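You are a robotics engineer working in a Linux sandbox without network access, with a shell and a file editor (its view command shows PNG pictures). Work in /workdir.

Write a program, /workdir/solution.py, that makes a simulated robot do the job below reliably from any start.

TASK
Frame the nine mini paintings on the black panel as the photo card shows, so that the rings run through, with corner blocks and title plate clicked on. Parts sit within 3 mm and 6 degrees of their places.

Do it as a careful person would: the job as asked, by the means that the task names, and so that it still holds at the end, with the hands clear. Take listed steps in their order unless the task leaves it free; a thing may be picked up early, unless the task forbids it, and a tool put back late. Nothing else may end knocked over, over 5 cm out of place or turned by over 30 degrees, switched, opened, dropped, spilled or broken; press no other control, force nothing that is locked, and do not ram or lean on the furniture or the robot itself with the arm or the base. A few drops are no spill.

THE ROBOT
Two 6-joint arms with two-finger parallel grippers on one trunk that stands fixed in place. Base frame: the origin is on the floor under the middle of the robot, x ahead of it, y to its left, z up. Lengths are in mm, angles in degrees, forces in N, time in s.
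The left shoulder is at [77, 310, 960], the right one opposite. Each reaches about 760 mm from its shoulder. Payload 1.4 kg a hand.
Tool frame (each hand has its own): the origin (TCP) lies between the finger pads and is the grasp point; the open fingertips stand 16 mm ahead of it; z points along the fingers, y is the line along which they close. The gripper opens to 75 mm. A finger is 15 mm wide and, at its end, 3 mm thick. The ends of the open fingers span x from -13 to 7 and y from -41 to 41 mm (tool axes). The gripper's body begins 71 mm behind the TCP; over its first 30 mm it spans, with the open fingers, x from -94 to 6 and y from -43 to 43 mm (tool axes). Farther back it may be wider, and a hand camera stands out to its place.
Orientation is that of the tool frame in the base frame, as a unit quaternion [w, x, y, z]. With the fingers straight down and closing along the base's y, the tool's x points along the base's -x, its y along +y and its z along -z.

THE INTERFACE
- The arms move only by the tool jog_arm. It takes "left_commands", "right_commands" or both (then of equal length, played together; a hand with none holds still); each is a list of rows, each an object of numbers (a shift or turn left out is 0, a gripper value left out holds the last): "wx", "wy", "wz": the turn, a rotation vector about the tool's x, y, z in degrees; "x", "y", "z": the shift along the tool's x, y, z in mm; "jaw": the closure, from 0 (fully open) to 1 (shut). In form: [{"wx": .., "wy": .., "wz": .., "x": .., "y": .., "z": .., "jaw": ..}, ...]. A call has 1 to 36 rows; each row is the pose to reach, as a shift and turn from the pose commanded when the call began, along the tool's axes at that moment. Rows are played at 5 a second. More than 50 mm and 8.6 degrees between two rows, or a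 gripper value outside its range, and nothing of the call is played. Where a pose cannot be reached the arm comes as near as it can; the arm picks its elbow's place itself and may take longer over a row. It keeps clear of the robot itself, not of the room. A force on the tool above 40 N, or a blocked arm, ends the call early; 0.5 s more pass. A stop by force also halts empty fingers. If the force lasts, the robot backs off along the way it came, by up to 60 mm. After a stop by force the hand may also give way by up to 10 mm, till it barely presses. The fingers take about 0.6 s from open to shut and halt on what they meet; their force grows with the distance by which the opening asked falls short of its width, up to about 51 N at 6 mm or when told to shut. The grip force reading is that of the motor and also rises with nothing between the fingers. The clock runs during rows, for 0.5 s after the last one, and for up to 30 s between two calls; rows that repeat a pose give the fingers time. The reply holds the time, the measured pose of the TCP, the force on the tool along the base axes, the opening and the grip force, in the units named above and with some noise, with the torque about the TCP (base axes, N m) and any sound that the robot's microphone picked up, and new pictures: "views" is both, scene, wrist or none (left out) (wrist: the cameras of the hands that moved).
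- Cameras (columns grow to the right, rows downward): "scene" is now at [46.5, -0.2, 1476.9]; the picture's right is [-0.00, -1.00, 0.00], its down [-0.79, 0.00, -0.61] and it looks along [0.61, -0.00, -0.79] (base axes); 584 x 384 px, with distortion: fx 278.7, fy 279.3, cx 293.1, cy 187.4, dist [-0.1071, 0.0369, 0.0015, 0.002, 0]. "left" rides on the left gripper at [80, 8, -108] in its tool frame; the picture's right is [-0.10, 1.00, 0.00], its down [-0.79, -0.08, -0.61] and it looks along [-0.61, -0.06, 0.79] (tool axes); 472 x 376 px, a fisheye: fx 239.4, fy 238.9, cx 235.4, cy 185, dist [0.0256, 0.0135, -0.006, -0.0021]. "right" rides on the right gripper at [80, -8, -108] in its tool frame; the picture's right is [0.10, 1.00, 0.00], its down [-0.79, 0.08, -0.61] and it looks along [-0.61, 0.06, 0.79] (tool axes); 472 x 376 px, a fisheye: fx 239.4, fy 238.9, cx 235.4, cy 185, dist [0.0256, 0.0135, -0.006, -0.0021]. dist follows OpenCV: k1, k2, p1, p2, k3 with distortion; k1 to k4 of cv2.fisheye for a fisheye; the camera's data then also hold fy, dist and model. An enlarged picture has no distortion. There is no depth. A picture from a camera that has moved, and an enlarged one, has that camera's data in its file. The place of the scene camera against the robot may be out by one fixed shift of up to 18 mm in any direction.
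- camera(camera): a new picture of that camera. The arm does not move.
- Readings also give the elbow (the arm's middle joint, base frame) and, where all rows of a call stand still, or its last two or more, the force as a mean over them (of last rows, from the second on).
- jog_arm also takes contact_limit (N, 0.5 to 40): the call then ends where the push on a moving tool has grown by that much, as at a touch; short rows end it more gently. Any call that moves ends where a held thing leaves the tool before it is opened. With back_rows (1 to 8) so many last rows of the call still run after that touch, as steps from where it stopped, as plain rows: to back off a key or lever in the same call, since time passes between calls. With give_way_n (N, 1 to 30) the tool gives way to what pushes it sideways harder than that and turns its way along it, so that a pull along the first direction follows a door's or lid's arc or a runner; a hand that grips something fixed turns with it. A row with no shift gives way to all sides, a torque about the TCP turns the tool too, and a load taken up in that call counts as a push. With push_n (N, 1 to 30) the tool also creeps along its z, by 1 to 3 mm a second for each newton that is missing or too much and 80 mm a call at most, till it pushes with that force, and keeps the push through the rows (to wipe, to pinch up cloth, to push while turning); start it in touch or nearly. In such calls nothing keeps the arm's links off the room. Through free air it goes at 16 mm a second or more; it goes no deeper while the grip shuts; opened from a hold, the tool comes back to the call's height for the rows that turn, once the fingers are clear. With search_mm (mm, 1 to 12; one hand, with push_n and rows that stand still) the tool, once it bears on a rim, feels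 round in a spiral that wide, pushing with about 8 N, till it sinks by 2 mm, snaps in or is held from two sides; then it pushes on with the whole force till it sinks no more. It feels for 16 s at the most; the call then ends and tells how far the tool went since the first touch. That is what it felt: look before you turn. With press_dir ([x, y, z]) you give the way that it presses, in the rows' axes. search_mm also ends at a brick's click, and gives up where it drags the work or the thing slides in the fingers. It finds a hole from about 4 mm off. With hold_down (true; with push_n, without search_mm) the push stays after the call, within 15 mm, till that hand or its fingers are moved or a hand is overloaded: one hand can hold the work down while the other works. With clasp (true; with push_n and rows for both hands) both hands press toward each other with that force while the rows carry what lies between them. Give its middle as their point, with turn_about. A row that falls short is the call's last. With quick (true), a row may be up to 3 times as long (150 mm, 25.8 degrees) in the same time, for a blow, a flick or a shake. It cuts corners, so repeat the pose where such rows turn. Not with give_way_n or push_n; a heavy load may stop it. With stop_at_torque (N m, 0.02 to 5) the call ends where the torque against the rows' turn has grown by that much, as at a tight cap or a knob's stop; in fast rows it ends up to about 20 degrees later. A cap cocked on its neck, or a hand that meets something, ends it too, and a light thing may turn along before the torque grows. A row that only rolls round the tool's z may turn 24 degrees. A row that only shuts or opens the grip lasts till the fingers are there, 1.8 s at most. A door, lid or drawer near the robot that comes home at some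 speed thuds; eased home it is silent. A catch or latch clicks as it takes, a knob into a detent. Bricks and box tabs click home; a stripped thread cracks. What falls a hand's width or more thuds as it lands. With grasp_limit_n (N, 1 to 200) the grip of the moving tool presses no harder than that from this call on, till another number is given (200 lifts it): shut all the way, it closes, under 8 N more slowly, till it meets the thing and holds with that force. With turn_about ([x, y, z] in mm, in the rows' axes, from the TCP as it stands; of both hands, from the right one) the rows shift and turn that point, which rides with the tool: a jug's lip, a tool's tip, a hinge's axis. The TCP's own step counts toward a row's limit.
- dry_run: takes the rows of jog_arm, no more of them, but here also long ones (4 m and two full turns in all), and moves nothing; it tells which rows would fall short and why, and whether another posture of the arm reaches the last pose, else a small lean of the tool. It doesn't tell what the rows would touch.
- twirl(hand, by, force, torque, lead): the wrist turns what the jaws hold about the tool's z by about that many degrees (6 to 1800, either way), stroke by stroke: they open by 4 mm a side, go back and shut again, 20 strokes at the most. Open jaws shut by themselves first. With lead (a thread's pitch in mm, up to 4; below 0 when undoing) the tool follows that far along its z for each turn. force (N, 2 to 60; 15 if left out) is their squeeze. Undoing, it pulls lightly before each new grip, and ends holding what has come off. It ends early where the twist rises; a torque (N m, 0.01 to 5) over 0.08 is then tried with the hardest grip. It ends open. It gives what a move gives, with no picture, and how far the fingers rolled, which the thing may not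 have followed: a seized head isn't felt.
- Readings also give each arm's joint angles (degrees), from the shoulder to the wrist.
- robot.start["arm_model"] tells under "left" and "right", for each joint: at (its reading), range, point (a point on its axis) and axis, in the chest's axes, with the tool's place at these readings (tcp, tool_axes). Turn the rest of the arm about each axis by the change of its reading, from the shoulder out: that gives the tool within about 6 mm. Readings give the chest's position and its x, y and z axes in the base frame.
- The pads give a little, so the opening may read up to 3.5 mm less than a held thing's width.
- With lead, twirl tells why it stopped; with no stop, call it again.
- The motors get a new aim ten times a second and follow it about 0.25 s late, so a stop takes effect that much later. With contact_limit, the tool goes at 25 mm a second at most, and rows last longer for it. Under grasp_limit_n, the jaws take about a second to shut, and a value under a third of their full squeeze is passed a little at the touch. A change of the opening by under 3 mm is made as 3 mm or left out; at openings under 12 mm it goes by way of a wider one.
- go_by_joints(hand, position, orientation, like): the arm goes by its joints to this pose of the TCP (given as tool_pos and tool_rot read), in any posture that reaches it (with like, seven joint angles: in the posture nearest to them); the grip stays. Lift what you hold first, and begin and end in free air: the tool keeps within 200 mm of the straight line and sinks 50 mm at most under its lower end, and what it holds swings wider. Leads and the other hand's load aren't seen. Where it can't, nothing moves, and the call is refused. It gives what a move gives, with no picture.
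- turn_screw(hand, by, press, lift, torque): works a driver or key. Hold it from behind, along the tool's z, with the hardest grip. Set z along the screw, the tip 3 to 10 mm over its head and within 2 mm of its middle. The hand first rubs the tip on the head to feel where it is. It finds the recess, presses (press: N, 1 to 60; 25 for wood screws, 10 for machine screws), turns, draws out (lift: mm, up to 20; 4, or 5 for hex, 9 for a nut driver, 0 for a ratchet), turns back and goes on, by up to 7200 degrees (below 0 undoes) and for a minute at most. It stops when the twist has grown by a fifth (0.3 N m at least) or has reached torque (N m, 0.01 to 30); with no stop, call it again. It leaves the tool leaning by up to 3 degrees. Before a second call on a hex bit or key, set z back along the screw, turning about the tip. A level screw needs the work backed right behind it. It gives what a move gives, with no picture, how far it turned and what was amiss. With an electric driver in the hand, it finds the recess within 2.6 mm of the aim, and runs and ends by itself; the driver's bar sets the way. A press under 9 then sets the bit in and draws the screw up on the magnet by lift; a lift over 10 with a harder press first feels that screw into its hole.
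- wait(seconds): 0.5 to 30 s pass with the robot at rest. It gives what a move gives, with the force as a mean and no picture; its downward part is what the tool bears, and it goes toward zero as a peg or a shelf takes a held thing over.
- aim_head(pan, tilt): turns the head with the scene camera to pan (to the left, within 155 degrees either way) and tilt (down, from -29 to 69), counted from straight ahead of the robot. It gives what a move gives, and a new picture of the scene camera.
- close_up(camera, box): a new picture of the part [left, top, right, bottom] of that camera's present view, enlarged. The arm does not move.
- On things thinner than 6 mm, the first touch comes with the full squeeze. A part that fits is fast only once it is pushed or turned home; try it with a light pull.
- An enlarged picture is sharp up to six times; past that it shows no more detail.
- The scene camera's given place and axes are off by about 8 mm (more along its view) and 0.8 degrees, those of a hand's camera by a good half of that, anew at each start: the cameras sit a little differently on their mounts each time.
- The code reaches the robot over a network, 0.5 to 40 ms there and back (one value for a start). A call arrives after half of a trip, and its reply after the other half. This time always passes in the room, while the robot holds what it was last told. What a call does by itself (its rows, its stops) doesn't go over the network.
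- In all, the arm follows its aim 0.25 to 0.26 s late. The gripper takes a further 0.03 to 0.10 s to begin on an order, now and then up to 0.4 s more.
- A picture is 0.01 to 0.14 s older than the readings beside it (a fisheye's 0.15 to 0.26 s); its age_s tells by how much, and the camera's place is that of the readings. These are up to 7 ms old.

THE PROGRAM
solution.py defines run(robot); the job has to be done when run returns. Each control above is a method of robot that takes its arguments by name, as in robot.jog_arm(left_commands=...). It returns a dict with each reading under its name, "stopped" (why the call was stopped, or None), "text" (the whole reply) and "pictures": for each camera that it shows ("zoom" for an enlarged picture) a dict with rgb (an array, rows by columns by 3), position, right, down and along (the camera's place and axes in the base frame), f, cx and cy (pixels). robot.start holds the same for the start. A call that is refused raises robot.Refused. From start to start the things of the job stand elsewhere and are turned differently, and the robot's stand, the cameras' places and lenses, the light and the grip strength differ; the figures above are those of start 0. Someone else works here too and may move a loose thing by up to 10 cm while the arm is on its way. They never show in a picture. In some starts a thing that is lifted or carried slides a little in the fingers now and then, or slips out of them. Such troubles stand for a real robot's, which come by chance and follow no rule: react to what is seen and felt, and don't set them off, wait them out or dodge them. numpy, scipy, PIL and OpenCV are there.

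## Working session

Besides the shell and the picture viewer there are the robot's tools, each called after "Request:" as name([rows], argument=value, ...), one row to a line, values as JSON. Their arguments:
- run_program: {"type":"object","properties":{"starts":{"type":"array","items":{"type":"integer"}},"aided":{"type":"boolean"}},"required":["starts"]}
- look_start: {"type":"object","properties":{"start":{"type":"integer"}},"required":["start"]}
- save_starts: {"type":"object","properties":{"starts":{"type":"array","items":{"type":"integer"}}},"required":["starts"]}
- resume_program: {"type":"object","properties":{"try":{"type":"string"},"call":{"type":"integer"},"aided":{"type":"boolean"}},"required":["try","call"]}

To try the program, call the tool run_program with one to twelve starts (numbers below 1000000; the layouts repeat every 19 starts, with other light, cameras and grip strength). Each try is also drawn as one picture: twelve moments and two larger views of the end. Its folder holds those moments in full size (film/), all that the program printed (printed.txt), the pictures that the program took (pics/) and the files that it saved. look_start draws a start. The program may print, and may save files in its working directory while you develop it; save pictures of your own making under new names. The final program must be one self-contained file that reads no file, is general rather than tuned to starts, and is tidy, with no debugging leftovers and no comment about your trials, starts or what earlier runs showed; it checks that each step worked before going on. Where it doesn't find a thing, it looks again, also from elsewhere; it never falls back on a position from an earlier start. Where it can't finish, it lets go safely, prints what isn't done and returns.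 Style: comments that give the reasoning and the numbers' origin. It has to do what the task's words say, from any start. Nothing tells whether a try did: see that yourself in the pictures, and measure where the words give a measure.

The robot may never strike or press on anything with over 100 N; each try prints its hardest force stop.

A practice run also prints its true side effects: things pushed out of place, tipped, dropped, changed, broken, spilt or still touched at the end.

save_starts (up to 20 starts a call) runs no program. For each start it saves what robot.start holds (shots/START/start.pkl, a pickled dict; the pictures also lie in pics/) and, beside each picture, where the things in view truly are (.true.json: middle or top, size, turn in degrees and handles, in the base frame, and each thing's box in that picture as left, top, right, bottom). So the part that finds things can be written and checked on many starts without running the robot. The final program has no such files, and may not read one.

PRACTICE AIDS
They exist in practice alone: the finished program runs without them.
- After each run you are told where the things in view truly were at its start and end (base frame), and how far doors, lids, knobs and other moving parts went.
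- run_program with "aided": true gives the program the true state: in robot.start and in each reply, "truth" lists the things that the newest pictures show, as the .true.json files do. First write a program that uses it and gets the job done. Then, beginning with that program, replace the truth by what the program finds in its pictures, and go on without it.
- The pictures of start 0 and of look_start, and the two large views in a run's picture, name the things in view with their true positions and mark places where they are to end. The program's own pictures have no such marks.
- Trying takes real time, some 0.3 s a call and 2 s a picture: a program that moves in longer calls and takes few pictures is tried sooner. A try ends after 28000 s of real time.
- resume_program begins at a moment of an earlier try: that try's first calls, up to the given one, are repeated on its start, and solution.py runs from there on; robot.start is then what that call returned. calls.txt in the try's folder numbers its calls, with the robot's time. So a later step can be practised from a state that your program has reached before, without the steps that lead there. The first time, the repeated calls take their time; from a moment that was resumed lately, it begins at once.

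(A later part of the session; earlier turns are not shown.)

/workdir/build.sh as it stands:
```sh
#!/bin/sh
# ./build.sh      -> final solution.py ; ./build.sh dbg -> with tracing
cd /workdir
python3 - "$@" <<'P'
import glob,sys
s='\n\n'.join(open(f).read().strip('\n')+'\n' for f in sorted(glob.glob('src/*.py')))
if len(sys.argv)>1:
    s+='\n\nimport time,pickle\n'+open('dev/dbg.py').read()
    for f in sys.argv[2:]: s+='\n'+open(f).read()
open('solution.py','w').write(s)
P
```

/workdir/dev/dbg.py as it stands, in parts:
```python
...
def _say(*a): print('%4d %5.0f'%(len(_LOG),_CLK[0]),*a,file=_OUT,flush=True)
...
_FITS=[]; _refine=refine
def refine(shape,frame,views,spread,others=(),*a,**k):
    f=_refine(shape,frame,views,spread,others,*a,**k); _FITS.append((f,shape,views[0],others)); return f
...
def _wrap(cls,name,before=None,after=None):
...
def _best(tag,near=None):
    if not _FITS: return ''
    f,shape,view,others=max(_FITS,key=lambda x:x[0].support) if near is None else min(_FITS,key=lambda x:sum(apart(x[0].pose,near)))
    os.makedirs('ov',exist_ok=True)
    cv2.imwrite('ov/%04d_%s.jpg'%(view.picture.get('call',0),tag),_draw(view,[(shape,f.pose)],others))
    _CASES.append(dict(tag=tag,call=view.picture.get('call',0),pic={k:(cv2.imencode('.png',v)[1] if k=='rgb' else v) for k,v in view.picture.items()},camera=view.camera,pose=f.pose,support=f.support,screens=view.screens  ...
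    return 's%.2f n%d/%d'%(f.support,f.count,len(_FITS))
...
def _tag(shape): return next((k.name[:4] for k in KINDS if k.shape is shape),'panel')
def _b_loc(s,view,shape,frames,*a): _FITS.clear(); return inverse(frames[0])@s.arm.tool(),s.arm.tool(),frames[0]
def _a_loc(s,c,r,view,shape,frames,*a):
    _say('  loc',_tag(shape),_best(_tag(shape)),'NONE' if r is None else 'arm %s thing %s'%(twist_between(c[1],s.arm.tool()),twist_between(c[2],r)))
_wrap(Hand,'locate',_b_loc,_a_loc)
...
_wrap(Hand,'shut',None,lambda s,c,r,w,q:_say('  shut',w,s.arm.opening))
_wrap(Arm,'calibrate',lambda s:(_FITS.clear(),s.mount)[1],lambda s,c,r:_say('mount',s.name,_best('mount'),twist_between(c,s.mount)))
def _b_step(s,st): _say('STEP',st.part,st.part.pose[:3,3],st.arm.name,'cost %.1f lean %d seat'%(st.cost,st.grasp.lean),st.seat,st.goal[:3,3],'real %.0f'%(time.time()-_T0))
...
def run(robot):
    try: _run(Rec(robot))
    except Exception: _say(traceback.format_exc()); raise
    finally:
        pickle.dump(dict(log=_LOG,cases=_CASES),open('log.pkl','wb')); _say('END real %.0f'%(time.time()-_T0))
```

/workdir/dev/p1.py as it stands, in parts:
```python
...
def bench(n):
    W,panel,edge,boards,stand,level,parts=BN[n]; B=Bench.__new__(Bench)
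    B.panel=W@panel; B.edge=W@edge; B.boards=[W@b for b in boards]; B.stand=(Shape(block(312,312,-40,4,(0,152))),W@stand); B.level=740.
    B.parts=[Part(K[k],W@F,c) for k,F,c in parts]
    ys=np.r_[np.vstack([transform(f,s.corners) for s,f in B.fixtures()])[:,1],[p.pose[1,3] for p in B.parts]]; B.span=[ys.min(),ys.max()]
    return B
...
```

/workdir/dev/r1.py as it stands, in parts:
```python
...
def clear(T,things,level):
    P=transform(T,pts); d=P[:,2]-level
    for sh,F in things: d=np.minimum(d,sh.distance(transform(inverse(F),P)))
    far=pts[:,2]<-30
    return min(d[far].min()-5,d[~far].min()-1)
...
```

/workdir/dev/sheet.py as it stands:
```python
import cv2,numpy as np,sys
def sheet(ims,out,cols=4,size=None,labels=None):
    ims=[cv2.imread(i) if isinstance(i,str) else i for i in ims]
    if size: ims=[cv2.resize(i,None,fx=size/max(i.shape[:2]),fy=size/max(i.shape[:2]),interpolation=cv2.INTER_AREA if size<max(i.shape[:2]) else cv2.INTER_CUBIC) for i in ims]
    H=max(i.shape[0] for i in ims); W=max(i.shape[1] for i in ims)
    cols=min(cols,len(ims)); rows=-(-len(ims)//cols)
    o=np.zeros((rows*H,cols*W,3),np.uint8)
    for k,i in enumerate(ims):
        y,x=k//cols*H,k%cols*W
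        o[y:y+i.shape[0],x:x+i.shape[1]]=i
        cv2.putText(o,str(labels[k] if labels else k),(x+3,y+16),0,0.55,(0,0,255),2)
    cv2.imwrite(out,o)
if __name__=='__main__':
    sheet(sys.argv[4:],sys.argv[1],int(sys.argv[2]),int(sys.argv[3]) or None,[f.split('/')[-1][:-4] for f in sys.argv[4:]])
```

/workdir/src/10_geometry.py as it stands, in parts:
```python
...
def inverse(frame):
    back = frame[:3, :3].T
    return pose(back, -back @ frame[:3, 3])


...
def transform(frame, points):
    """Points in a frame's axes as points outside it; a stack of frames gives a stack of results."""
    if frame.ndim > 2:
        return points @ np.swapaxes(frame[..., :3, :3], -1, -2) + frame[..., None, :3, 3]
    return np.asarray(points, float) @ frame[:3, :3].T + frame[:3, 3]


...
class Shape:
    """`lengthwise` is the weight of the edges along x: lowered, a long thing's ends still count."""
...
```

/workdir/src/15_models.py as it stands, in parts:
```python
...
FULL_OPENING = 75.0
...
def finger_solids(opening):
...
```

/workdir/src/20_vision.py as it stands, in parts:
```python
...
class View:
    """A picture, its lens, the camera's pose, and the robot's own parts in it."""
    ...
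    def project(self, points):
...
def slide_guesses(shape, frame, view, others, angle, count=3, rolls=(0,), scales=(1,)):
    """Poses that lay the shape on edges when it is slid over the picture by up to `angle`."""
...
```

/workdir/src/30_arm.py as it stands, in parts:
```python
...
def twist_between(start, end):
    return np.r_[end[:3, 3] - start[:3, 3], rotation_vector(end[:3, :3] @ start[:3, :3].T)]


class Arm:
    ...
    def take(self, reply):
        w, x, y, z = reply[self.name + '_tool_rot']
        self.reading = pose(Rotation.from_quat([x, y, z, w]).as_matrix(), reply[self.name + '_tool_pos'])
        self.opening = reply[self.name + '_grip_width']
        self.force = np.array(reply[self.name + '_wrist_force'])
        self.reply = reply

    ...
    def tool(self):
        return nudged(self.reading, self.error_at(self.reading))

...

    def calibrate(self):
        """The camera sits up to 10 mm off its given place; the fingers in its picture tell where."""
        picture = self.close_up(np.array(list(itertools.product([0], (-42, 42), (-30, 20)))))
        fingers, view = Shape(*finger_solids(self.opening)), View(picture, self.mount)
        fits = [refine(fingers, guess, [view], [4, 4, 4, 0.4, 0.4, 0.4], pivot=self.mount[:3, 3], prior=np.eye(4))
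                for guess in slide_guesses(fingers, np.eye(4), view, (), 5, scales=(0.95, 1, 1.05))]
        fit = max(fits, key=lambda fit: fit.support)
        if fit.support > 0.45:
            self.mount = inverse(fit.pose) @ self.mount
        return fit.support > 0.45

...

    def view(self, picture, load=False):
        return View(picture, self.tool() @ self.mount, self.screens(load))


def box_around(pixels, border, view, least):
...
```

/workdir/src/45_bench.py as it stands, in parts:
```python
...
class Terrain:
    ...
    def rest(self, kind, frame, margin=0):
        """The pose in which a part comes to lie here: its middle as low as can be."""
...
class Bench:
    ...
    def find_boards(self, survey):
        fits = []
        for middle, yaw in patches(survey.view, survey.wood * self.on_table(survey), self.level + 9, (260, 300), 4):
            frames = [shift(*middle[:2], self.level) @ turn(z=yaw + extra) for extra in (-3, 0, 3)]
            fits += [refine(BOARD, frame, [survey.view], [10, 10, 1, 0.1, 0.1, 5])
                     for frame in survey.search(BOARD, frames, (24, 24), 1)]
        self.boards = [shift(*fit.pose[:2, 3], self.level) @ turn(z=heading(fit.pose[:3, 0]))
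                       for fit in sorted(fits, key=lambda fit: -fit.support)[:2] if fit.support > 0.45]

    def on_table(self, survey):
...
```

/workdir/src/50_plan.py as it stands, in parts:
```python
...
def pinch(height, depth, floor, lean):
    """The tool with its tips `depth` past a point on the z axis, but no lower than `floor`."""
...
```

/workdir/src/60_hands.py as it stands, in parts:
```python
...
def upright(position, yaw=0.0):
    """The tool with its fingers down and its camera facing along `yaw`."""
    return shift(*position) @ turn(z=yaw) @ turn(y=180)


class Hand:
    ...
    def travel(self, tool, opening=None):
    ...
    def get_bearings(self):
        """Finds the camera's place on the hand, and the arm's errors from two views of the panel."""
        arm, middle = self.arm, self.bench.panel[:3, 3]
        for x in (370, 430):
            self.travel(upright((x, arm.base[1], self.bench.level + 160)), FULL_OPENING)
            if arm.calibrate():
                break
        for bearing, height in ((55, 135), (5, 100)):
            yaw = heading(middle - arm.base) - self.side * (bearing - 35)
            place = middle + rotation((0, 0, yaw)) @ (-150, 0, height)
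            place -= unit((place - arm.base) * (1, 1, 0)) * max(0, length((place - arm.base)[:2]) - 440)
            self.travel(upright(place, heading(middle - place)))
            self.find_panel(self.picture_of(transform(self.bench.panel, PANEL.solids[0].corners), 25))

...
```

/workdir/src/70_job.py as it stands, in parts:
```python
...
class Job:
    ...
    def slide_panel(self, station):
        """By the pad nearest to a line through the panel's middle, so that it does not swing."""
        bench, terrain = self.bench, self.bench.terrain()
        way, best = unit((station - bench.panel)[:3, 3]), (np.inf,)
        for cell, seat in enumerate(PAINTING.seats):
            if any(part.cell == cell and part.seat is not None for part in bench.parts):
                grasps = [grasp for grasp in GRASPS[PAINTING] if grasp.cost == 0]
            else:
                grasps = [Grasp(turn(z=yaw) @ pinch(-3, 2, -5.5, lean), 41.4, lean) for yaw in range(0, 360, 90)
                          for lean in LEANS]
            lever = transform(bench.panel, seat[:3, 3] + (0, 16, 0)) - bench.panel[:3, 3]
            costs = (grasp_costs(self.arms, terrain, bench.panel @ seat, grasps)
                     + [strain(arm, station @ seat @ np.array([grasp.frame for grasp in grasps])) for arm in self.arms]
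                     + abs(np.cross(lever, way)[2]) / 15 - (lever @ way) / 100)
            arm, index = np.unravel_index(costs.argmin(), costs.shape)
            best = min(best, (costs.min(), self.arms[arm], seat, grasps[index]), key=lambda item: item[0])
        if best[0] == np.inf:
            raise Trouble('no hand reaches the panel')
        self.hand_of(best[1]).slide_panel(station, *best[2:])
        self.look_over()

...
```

```bash
cd /workdir && cat runs/009_start41/trace.txt | cut -c1-200; ls runs/009_start41/ov | tr '\n' ' '
```

```text
  11     7 survey 18 panel [542.3 -61.8 755. ] -89.8 edge [270.3 -61.8 743.4]
  13    16 mount left s0.91 n119/3 [-1.7 -2.7  7.6  0.2  0.5 -0.2]
  15    18   loc panel s0.72 n665/4 arm [18.2 24.   4.   2.   0.1  4.9] thing [-0.1 -0.  -0.  -0.  -0.  -0. ]
  17    20   loc panel s0.79 n616/1 arm [-1.1  5.5  2.4  1.3  0.6 -0.7] thing [ 0.1 -0.4 -0.  -0.  -0.   0.2]
  20    28 mount right s0.53 n117/3 [-6.5  4.4  6.1 -0.2  0.   0.3]
  22    30   loc panel s0.77 n759/4 arm [27.4 17.9 -4.2 -1.5 -1.1  3.6] thing [-0.1 -0.1  0.   0.  -0.  -0. ]
  24    32   loc panel s0.80 n743/1 arm [ 1.4 -4.6 -0.8 -0.5  0.   0.3] thing [-0.2  0.4  0.   0.   0.  -0.1]
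  24    32 STEP painting 7 [323.5 -46.7 743.4] right cost 1.3 lean 5 seat 6 [-64.  -64.    7.5] real 39
  26    35   loc pain s0.84 n173/4 arm [-0.5 -1.6  0.1  0.3 -0.1  0. ] thing [ 0.5  2.2  0.  -0.1  0.1 -0.8]
  28    36   loc pain s0.84 n177/1 arm [-0.1 -0.   1.3  0.2  0.1  0. ] thing [ 0.  -0.1 -0.3 -0.1 -0.1 -0.2]
  29    37   lower short 0.9 F [0.8 0.6 0.8]
  30    40   shut 50 49.4
  32    41   load s0.80 n192/6 [ 0.2  2.9 -2.1 -0.3  0.3  0.6] w 49.4
  34    46   load s0.89 n103/1 [ 0.2 -0.  -0.  -0.  -0.3 -0.1] w 49.4
  34    46   loc panel s0.78 n573/4 arm [ 0.3  6.7  2.7 -0.6  0.1  0.3] thing [-0.1 -0.8 -0.   0.  -0.   0. ]
  34    46    seat [-7.5  2.1 29.3  0.1 -0.4  0.3] F [-1.6 -1.6  0.2]
  36    48   load s0.91 n94/1 [ 0.1 -0.1 -0.2 -0.  -0.1  0. ] w 49.4
  36    48   loc panel s0.74 n539/1 arm [-0.3  0.9 -2.2 -0.1  0.1  0.1] thing [ 0.1 -0.3  0.   0.   0.  -0. ]
  36    48    seat [ 0.2 -0.4  8.3 -0.2 -0.1 -0. ] F [ 0.3  1.2 -0.6]
  37    49   lower short 2.7 F [-0.3 -0.2  1.7]
  38    49   load s0.94 n89/1 [-0.1 -0.   0.  -0.  -0.2  0. ] w 49.4
  38    49   loc panel s0.78 n566/1 arm [ 0.1  0.2 -0.5 -0.  -0.   0.1] thing [-0.1 -0.1  0.   0.   0.  -0. ]
  38    49    seat [ 0.2  0.4  1.2 -0.   0.3 -0.1] F [-0.3 -0.2  1.7]
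  41    52   loc panel s0.78 n552/1 arm [ 0.1  0.  -2.3 -0.3  0.2 -0.1] thing [-0. -0.  0.  0. -0.  0.]
  41    52   INSPECT painting 7 s0.97 n103/3 (array([ 0.5, -0. ,  1. ,  1.2, -0.2, -0.2]), 0.9651547210473311)
  43    56   loc panel s0.78 n797/1 arm [-0.  -4.3 -0.4  0.  -0.1  0.1] thing [-0.   0.6  0.  -0.   0.  -0.1]
  45    56   loc panel s0.79 n728/1 arm [ 1.  -2.4  2.3  0.1 -0.  -0.2] thing [-0.3  0.8 -0.  -0.  -0.   0. ]
  47    58   loc panel s0.78 n652/1 arm [ 0.2  0.4 -3.  -0.  -0.  -0. ] thing [-0.1 -0.2  0.   0.   0.   0. ]
  48    59   lower short 1.1 F [-0.3  0.4 -0.4]
  51    64   shut 41.4 39.6
  58    68 survey 18 panel [542.3 -61.1 755. ] -89.9 edge [270.3 -61.8 743.4]
  60    74   loc panel s0.77 n870/1 arm [ 1.5 -2.1  2.   0.1 -0.2 -0.1] thing [-0.3  0.3 -0.  -0.  -0.  -0. ]
  62    75   loc panel s0.78 n669/1 arm [ 0.8 -1.3  2.1  0.2 -0.1 -0.1] thing [-0.3  0.4 -0.  -0.  -0.   0. ]
  63    76   lower short 1.0 F [ 0.  -0.4  0.1]
  66    81   shut 41.4 39.8
  73    85 survey 18 panel [542.3 -60.4 755. ] -90.1 edge [270.3 -61.8 743.4]
  75    91   loc panel s0.78 n813/1 arm [ 0.5 -1.   1.1 -0.  -0.1  0. ] thing [-0.1  0.2 -0.  -0.  -0.  -0. ]
  77    92   loc panel s0.77 n681/1 arm [ 0.1 -0.1  1.7 -0.   0.1  0.1] thing [-0.  0. -0.  0. -0. -0.]
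  78    94   lower short 1.3 F [-0.2 -0.4 -0.1]
  81    98   shut 41.4 39.8
  88   103 survey 18 panel [542.2 -60.3 755. ] -90.1 edge [270.3 -61.8 743.4]
  90   108   loc panel s0.78 n803/1 arm [ 0.5 -1.5 -0.1 -0.1  0.1  0. ] thing [-0.1  0.3  0.  -0.  -0.  -0. ]
  92   109   loc panel s0.79 n704/1 arm [ 0.4 -1.4  1.8 -0.1  0.1 -0.1] thing [-0.1  0.5 -0.   0.  -0.  -0. ]
  93   111   lower short 0.5 F [-2.5 -1.   0. ]
  96   116   shut 41.4 39.8
 103   120 survey 18 panel [542.1 -59.5 755. ] -90.3 edge [270.3 -61.8 743.4]
 103   120 END real 146
0011_survey.jpg 0013_mount.jpg 0015_panel.jpg 0017_panel.jpg 0020_mount.jpg 0022_panel.jpg 0024_panel.jpg 0026_pain.jpg 0028_pain.jpg 0032_holdpain.jpg 0034_holdpain.jpg 0034_panel.jpg 0036_holdpain.jpg 0036_panel.jpg 0038_holdpain.jpg 0038_panel.jpg 0041_insppain.jpg 0041_panel.jpg 0043_panel.jpg 0045_panel.jpg 0047_panel.jpg 0058_survey.jpg 0060_panel.jpg 0062_panel.jpg 0073_survey.jpg 0075_panel.jpg 0077_panel.jpg 0088_survey.jpg 0090_panel.jpg 0092_panel.jpg 0103_survey.jpg 
```

```bash
cd /workdir/runs/009_start41/ov && python3 ../../../dev/sheet.py ../../../view/a.png 3 0 0013_mount.jpg 0020_mount.jpg 0028_pain.jpg 0032_holdpain.jpg 0036_panel.jpg 0047_panel.jpg
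```

```text
(no output)
```

View /workdir/view/a.png

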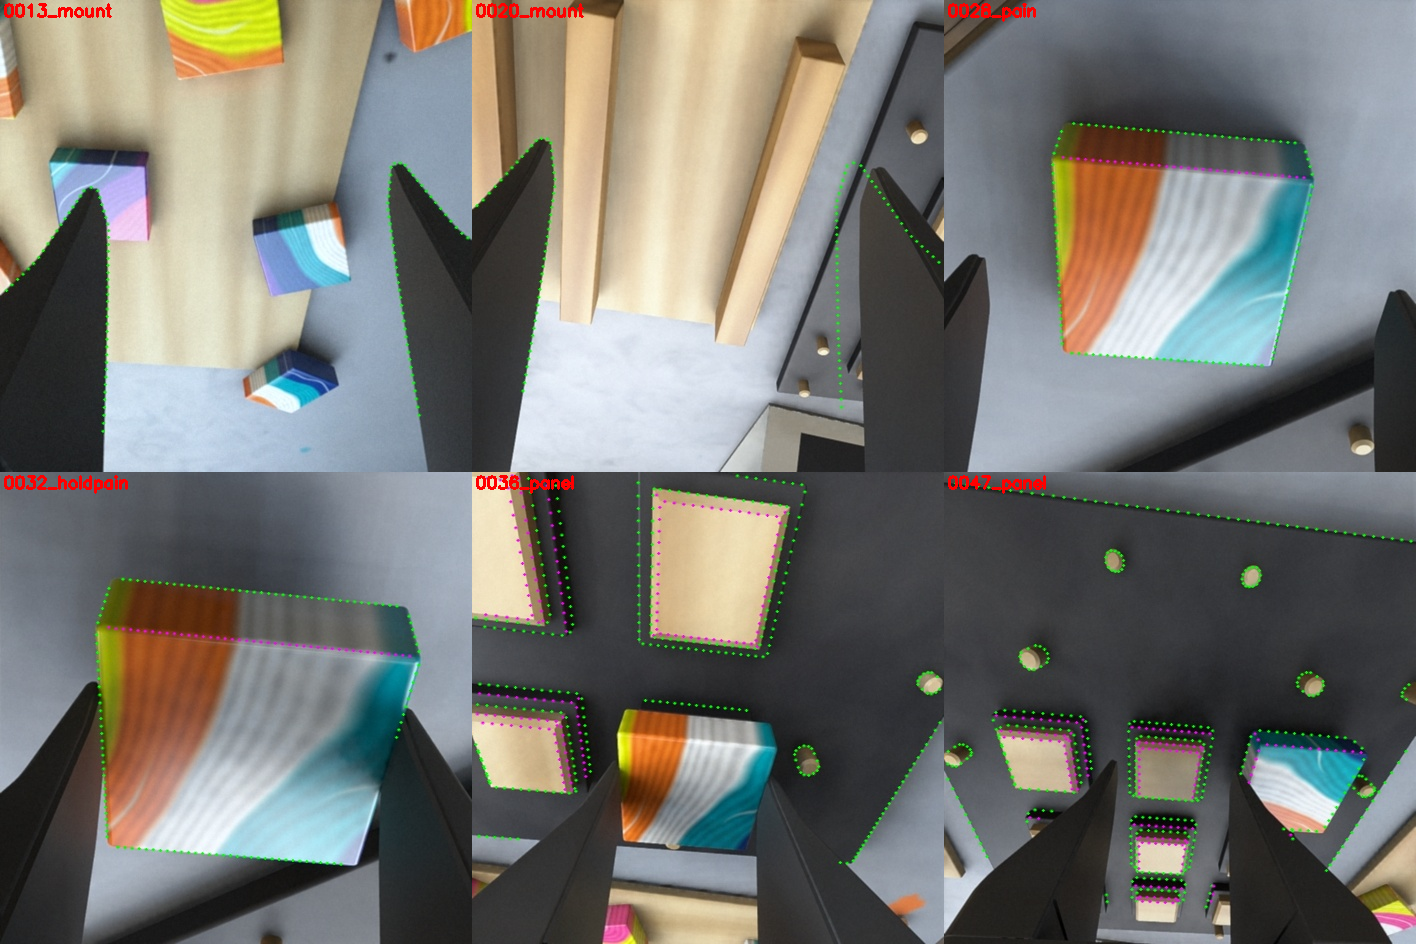

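```bash
cd /workdir && python3 - <<'E'
p='/workdir/src/30_arm.py'; s=open(p).read()
old=s[s.index('    def calibrate(self):'):s.index('    def view(self, picture')]
new='''    def find_fingers(self):
        """The fingers' fit in the camera's picture, by which it tells where it sits: up to 10 mm off."""
        picture = self.close_up(np.array(list(itertools.product([0], (-42, 42), (-30, 20)))))
        fingers, view = Shape(*finger_solids(self.opening)), View(picture, self.mount)
        guesses = [guess for scale in (0.9, 0.94, 0.98, 1.02, 1.06, 1.1)
                   for guess in slide_guesses(fingers, np.eye(4), view, (), 5, 1, scales=[scale])]
        return max((refine(fingers, guess, [view], [5, 5, 5, 0.4, 0.4, 0.4], pivot=self.mount[:3, 3], prior=np.eye(4))
                    for guess in guesses), key=lambda fit: fit.support)

    def close_up(self, points, border=12):
        """An enlarged picture that holds these points of the tool frame, as far as the camera sees them."""
        # A picture is a quarter of a second old, and the soft arm needs as long again to come to rest.
        self.take(self.robot.wait(seconds=0.5))
        pixels = self.lens.project(transform(inverse(self.mount), points))
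        box = box_around(pixels, border, self.lens, least=80)
        return self.robot.close_up(camera=self.name, box=box)['pictures']['zoom']

'''
s=s.replace(old,new); open(p,'w').write(s)
p='/workdir/src/60_hands.py'; s=open(p).read()
s=s.replace('''        for x in (370, 430):
            self.travel(upright((x, arm.base[1], self.bench.level + 160)), FULL_OPENING)
            if arm.calibrate():
                break
''','''        fits = []
        for yaw in (20, 45, 0):  # facing outward, the black fingers are seen against something light
            self.travel(upright((370, arm.base[1] + 30 * self.side, self.bench.level + 160), yaw * self.side), FULL_OPENING)
            fits.append(arm.find_fingers())
            if fits[-1].support > 0.8:
                break
        arm.mount = inverse(max(fits, key=lambda fit: fit.support).pose) @ arm.mount
''')
open(p,'w').write(s)
p='/workdir/src/70_job.py'; s=open(p).read()
s=s.replace("pinch(-3, 2, -5.5, lean)","pinch(-3, 4, -6.5, lean)")
open(p,'w').write(s)
p='/workdir/dev/dbg.py'; s=open(p).read()
s=s.replace("_wrap(Arm,'calibrate',lambda s:(_FITS.clear(),s.mount)[1],lambda s,c,r:_say('mount',s.name,_best('mount'),twist_between(c,s.mount)))","_wrap(Arm,'find_fingers',_clr,lambda s,c,r:_say('mount',s.name,_best('mount'),twist_between(s.mount,inverse(r.pose)@s.mount)))")
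s=s.replace("def _a_loc(s,c,r,view,shape,frames,*a):\n","_SEEN=[]\ndef _a_loc(s,c,r,view,shape,frames,*a):\n    if r is not None: _SEEN.append(dict(call=len(_LOG),arm=s.arm.name,tag=_tag(shape),reading=s.arm.reading,tool=s.arm.tool(),before=c[1],thing=r,mount=s.arm.mount,load=bool(s.arm.load)))\n")
s=s.replace("cases=_CASES)","cases=_CASES,seen=_SEEN)")
open(p,'w').write(s)
E
./build.sh dbg
```

```text
(no output)
```

Request:
run_program(starts=[41])

```text
start 41: the program ran to its end; ended at 527 s after 510 calls; force stops 0; side effects: np corner is still touched; picture: runs/010_start41/film.png
truly, at the start (base frame, mm): backing panel middle [506.0, -80.0, 754.0], turned -90.0 degrees; mini painting middle [504.0, 136.0, 757.0], turned 15.0 degrees; mini painting middle [344.0, 395.0, 753.0], turned -161.0 degrees; mini painting middle [496.0, 338.0, 757.0], turned -76.0 degrees; mini painting middle [592.0, 111.0, 757.0], turned -37.0 degrees; mini painting middle [359.0, 293.0, 757.0], turned 9.0 degrees; mini painting middle [623.0, 339.0, 754.0], turned 138.0 degrees; mini painting middle [304.0, -64.0, 748.0], turned 140.0 degrees; mini painting middle [380.0, 168.0, 757.0], turned -94.0 degrees; mini painting middle [456.0, 226.0, 757.0], turned 86.0 degrees; frame rail middle [474.0, -256.0, 762.0], turned -2.0 degrees; frame rail middle [532.0, -456.0, 762.0], turned 7.0 degrees; frame rail middle [470.0, -355.0, 762.0], turned -2.0 degrees; frame rail middle [468.0, -405.0, 762.0], turned -2.0 degrees; corner block middle [326.0, -543.0, 757.0], turned -70.0 degrees; corner block middle [508.0, -553.0, 757.0], turned -11.0 degrees
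truly, at the end (base frame, mm): backing panel middle [401.0, -56.0, 754.0], turned -86.0 degrees; mini painting middle [504.0, 136.0, 757.0], turned 15.0 degrees; mini painting middle [344.0, 395.0, 753.0], turned -161.0 degrees; mini painting middle [496.0, 338.0, 757.0], turned -76.0 degrees; mini painting middle [592.0, 111.0, 757.0], turned -37.0 degrees; mini painting middle [417.0, -55.0, 768.0], turned -86.0 degrees; mini painting middle [623.0, 339.0, 754.0], turned 138.0 degrees; mini painting middle [349.0, 4.0, 768.0], turned -86.0 degrees; mini painting middle [354.0, -60.0, 768.0], turned -86.0 degrees; mini painting middle [456.0, 226.0, 757.0], turned 86.0 degrees; frame rail middle [409.0, 55.0, 765.0], turned 4.0 degrees; frame rail middle [528.0, -47.0, 765.0], turned 94.0 degrees; frame rail middle [425.0, -166.0, 765.0], turned 4.0 degrees; frame rail middle [306.0, -63.0, 765.0], turned 94.0 degrees; corner block middle [314.0, -174.0, 770.0], turned 94.0 degrees; corner block middle [298.0, 48.0, 770.0], turned 1.0 degrees
Looking again: the fingers came down on something.
Looking again: the corner block does not go onto its seat.
```

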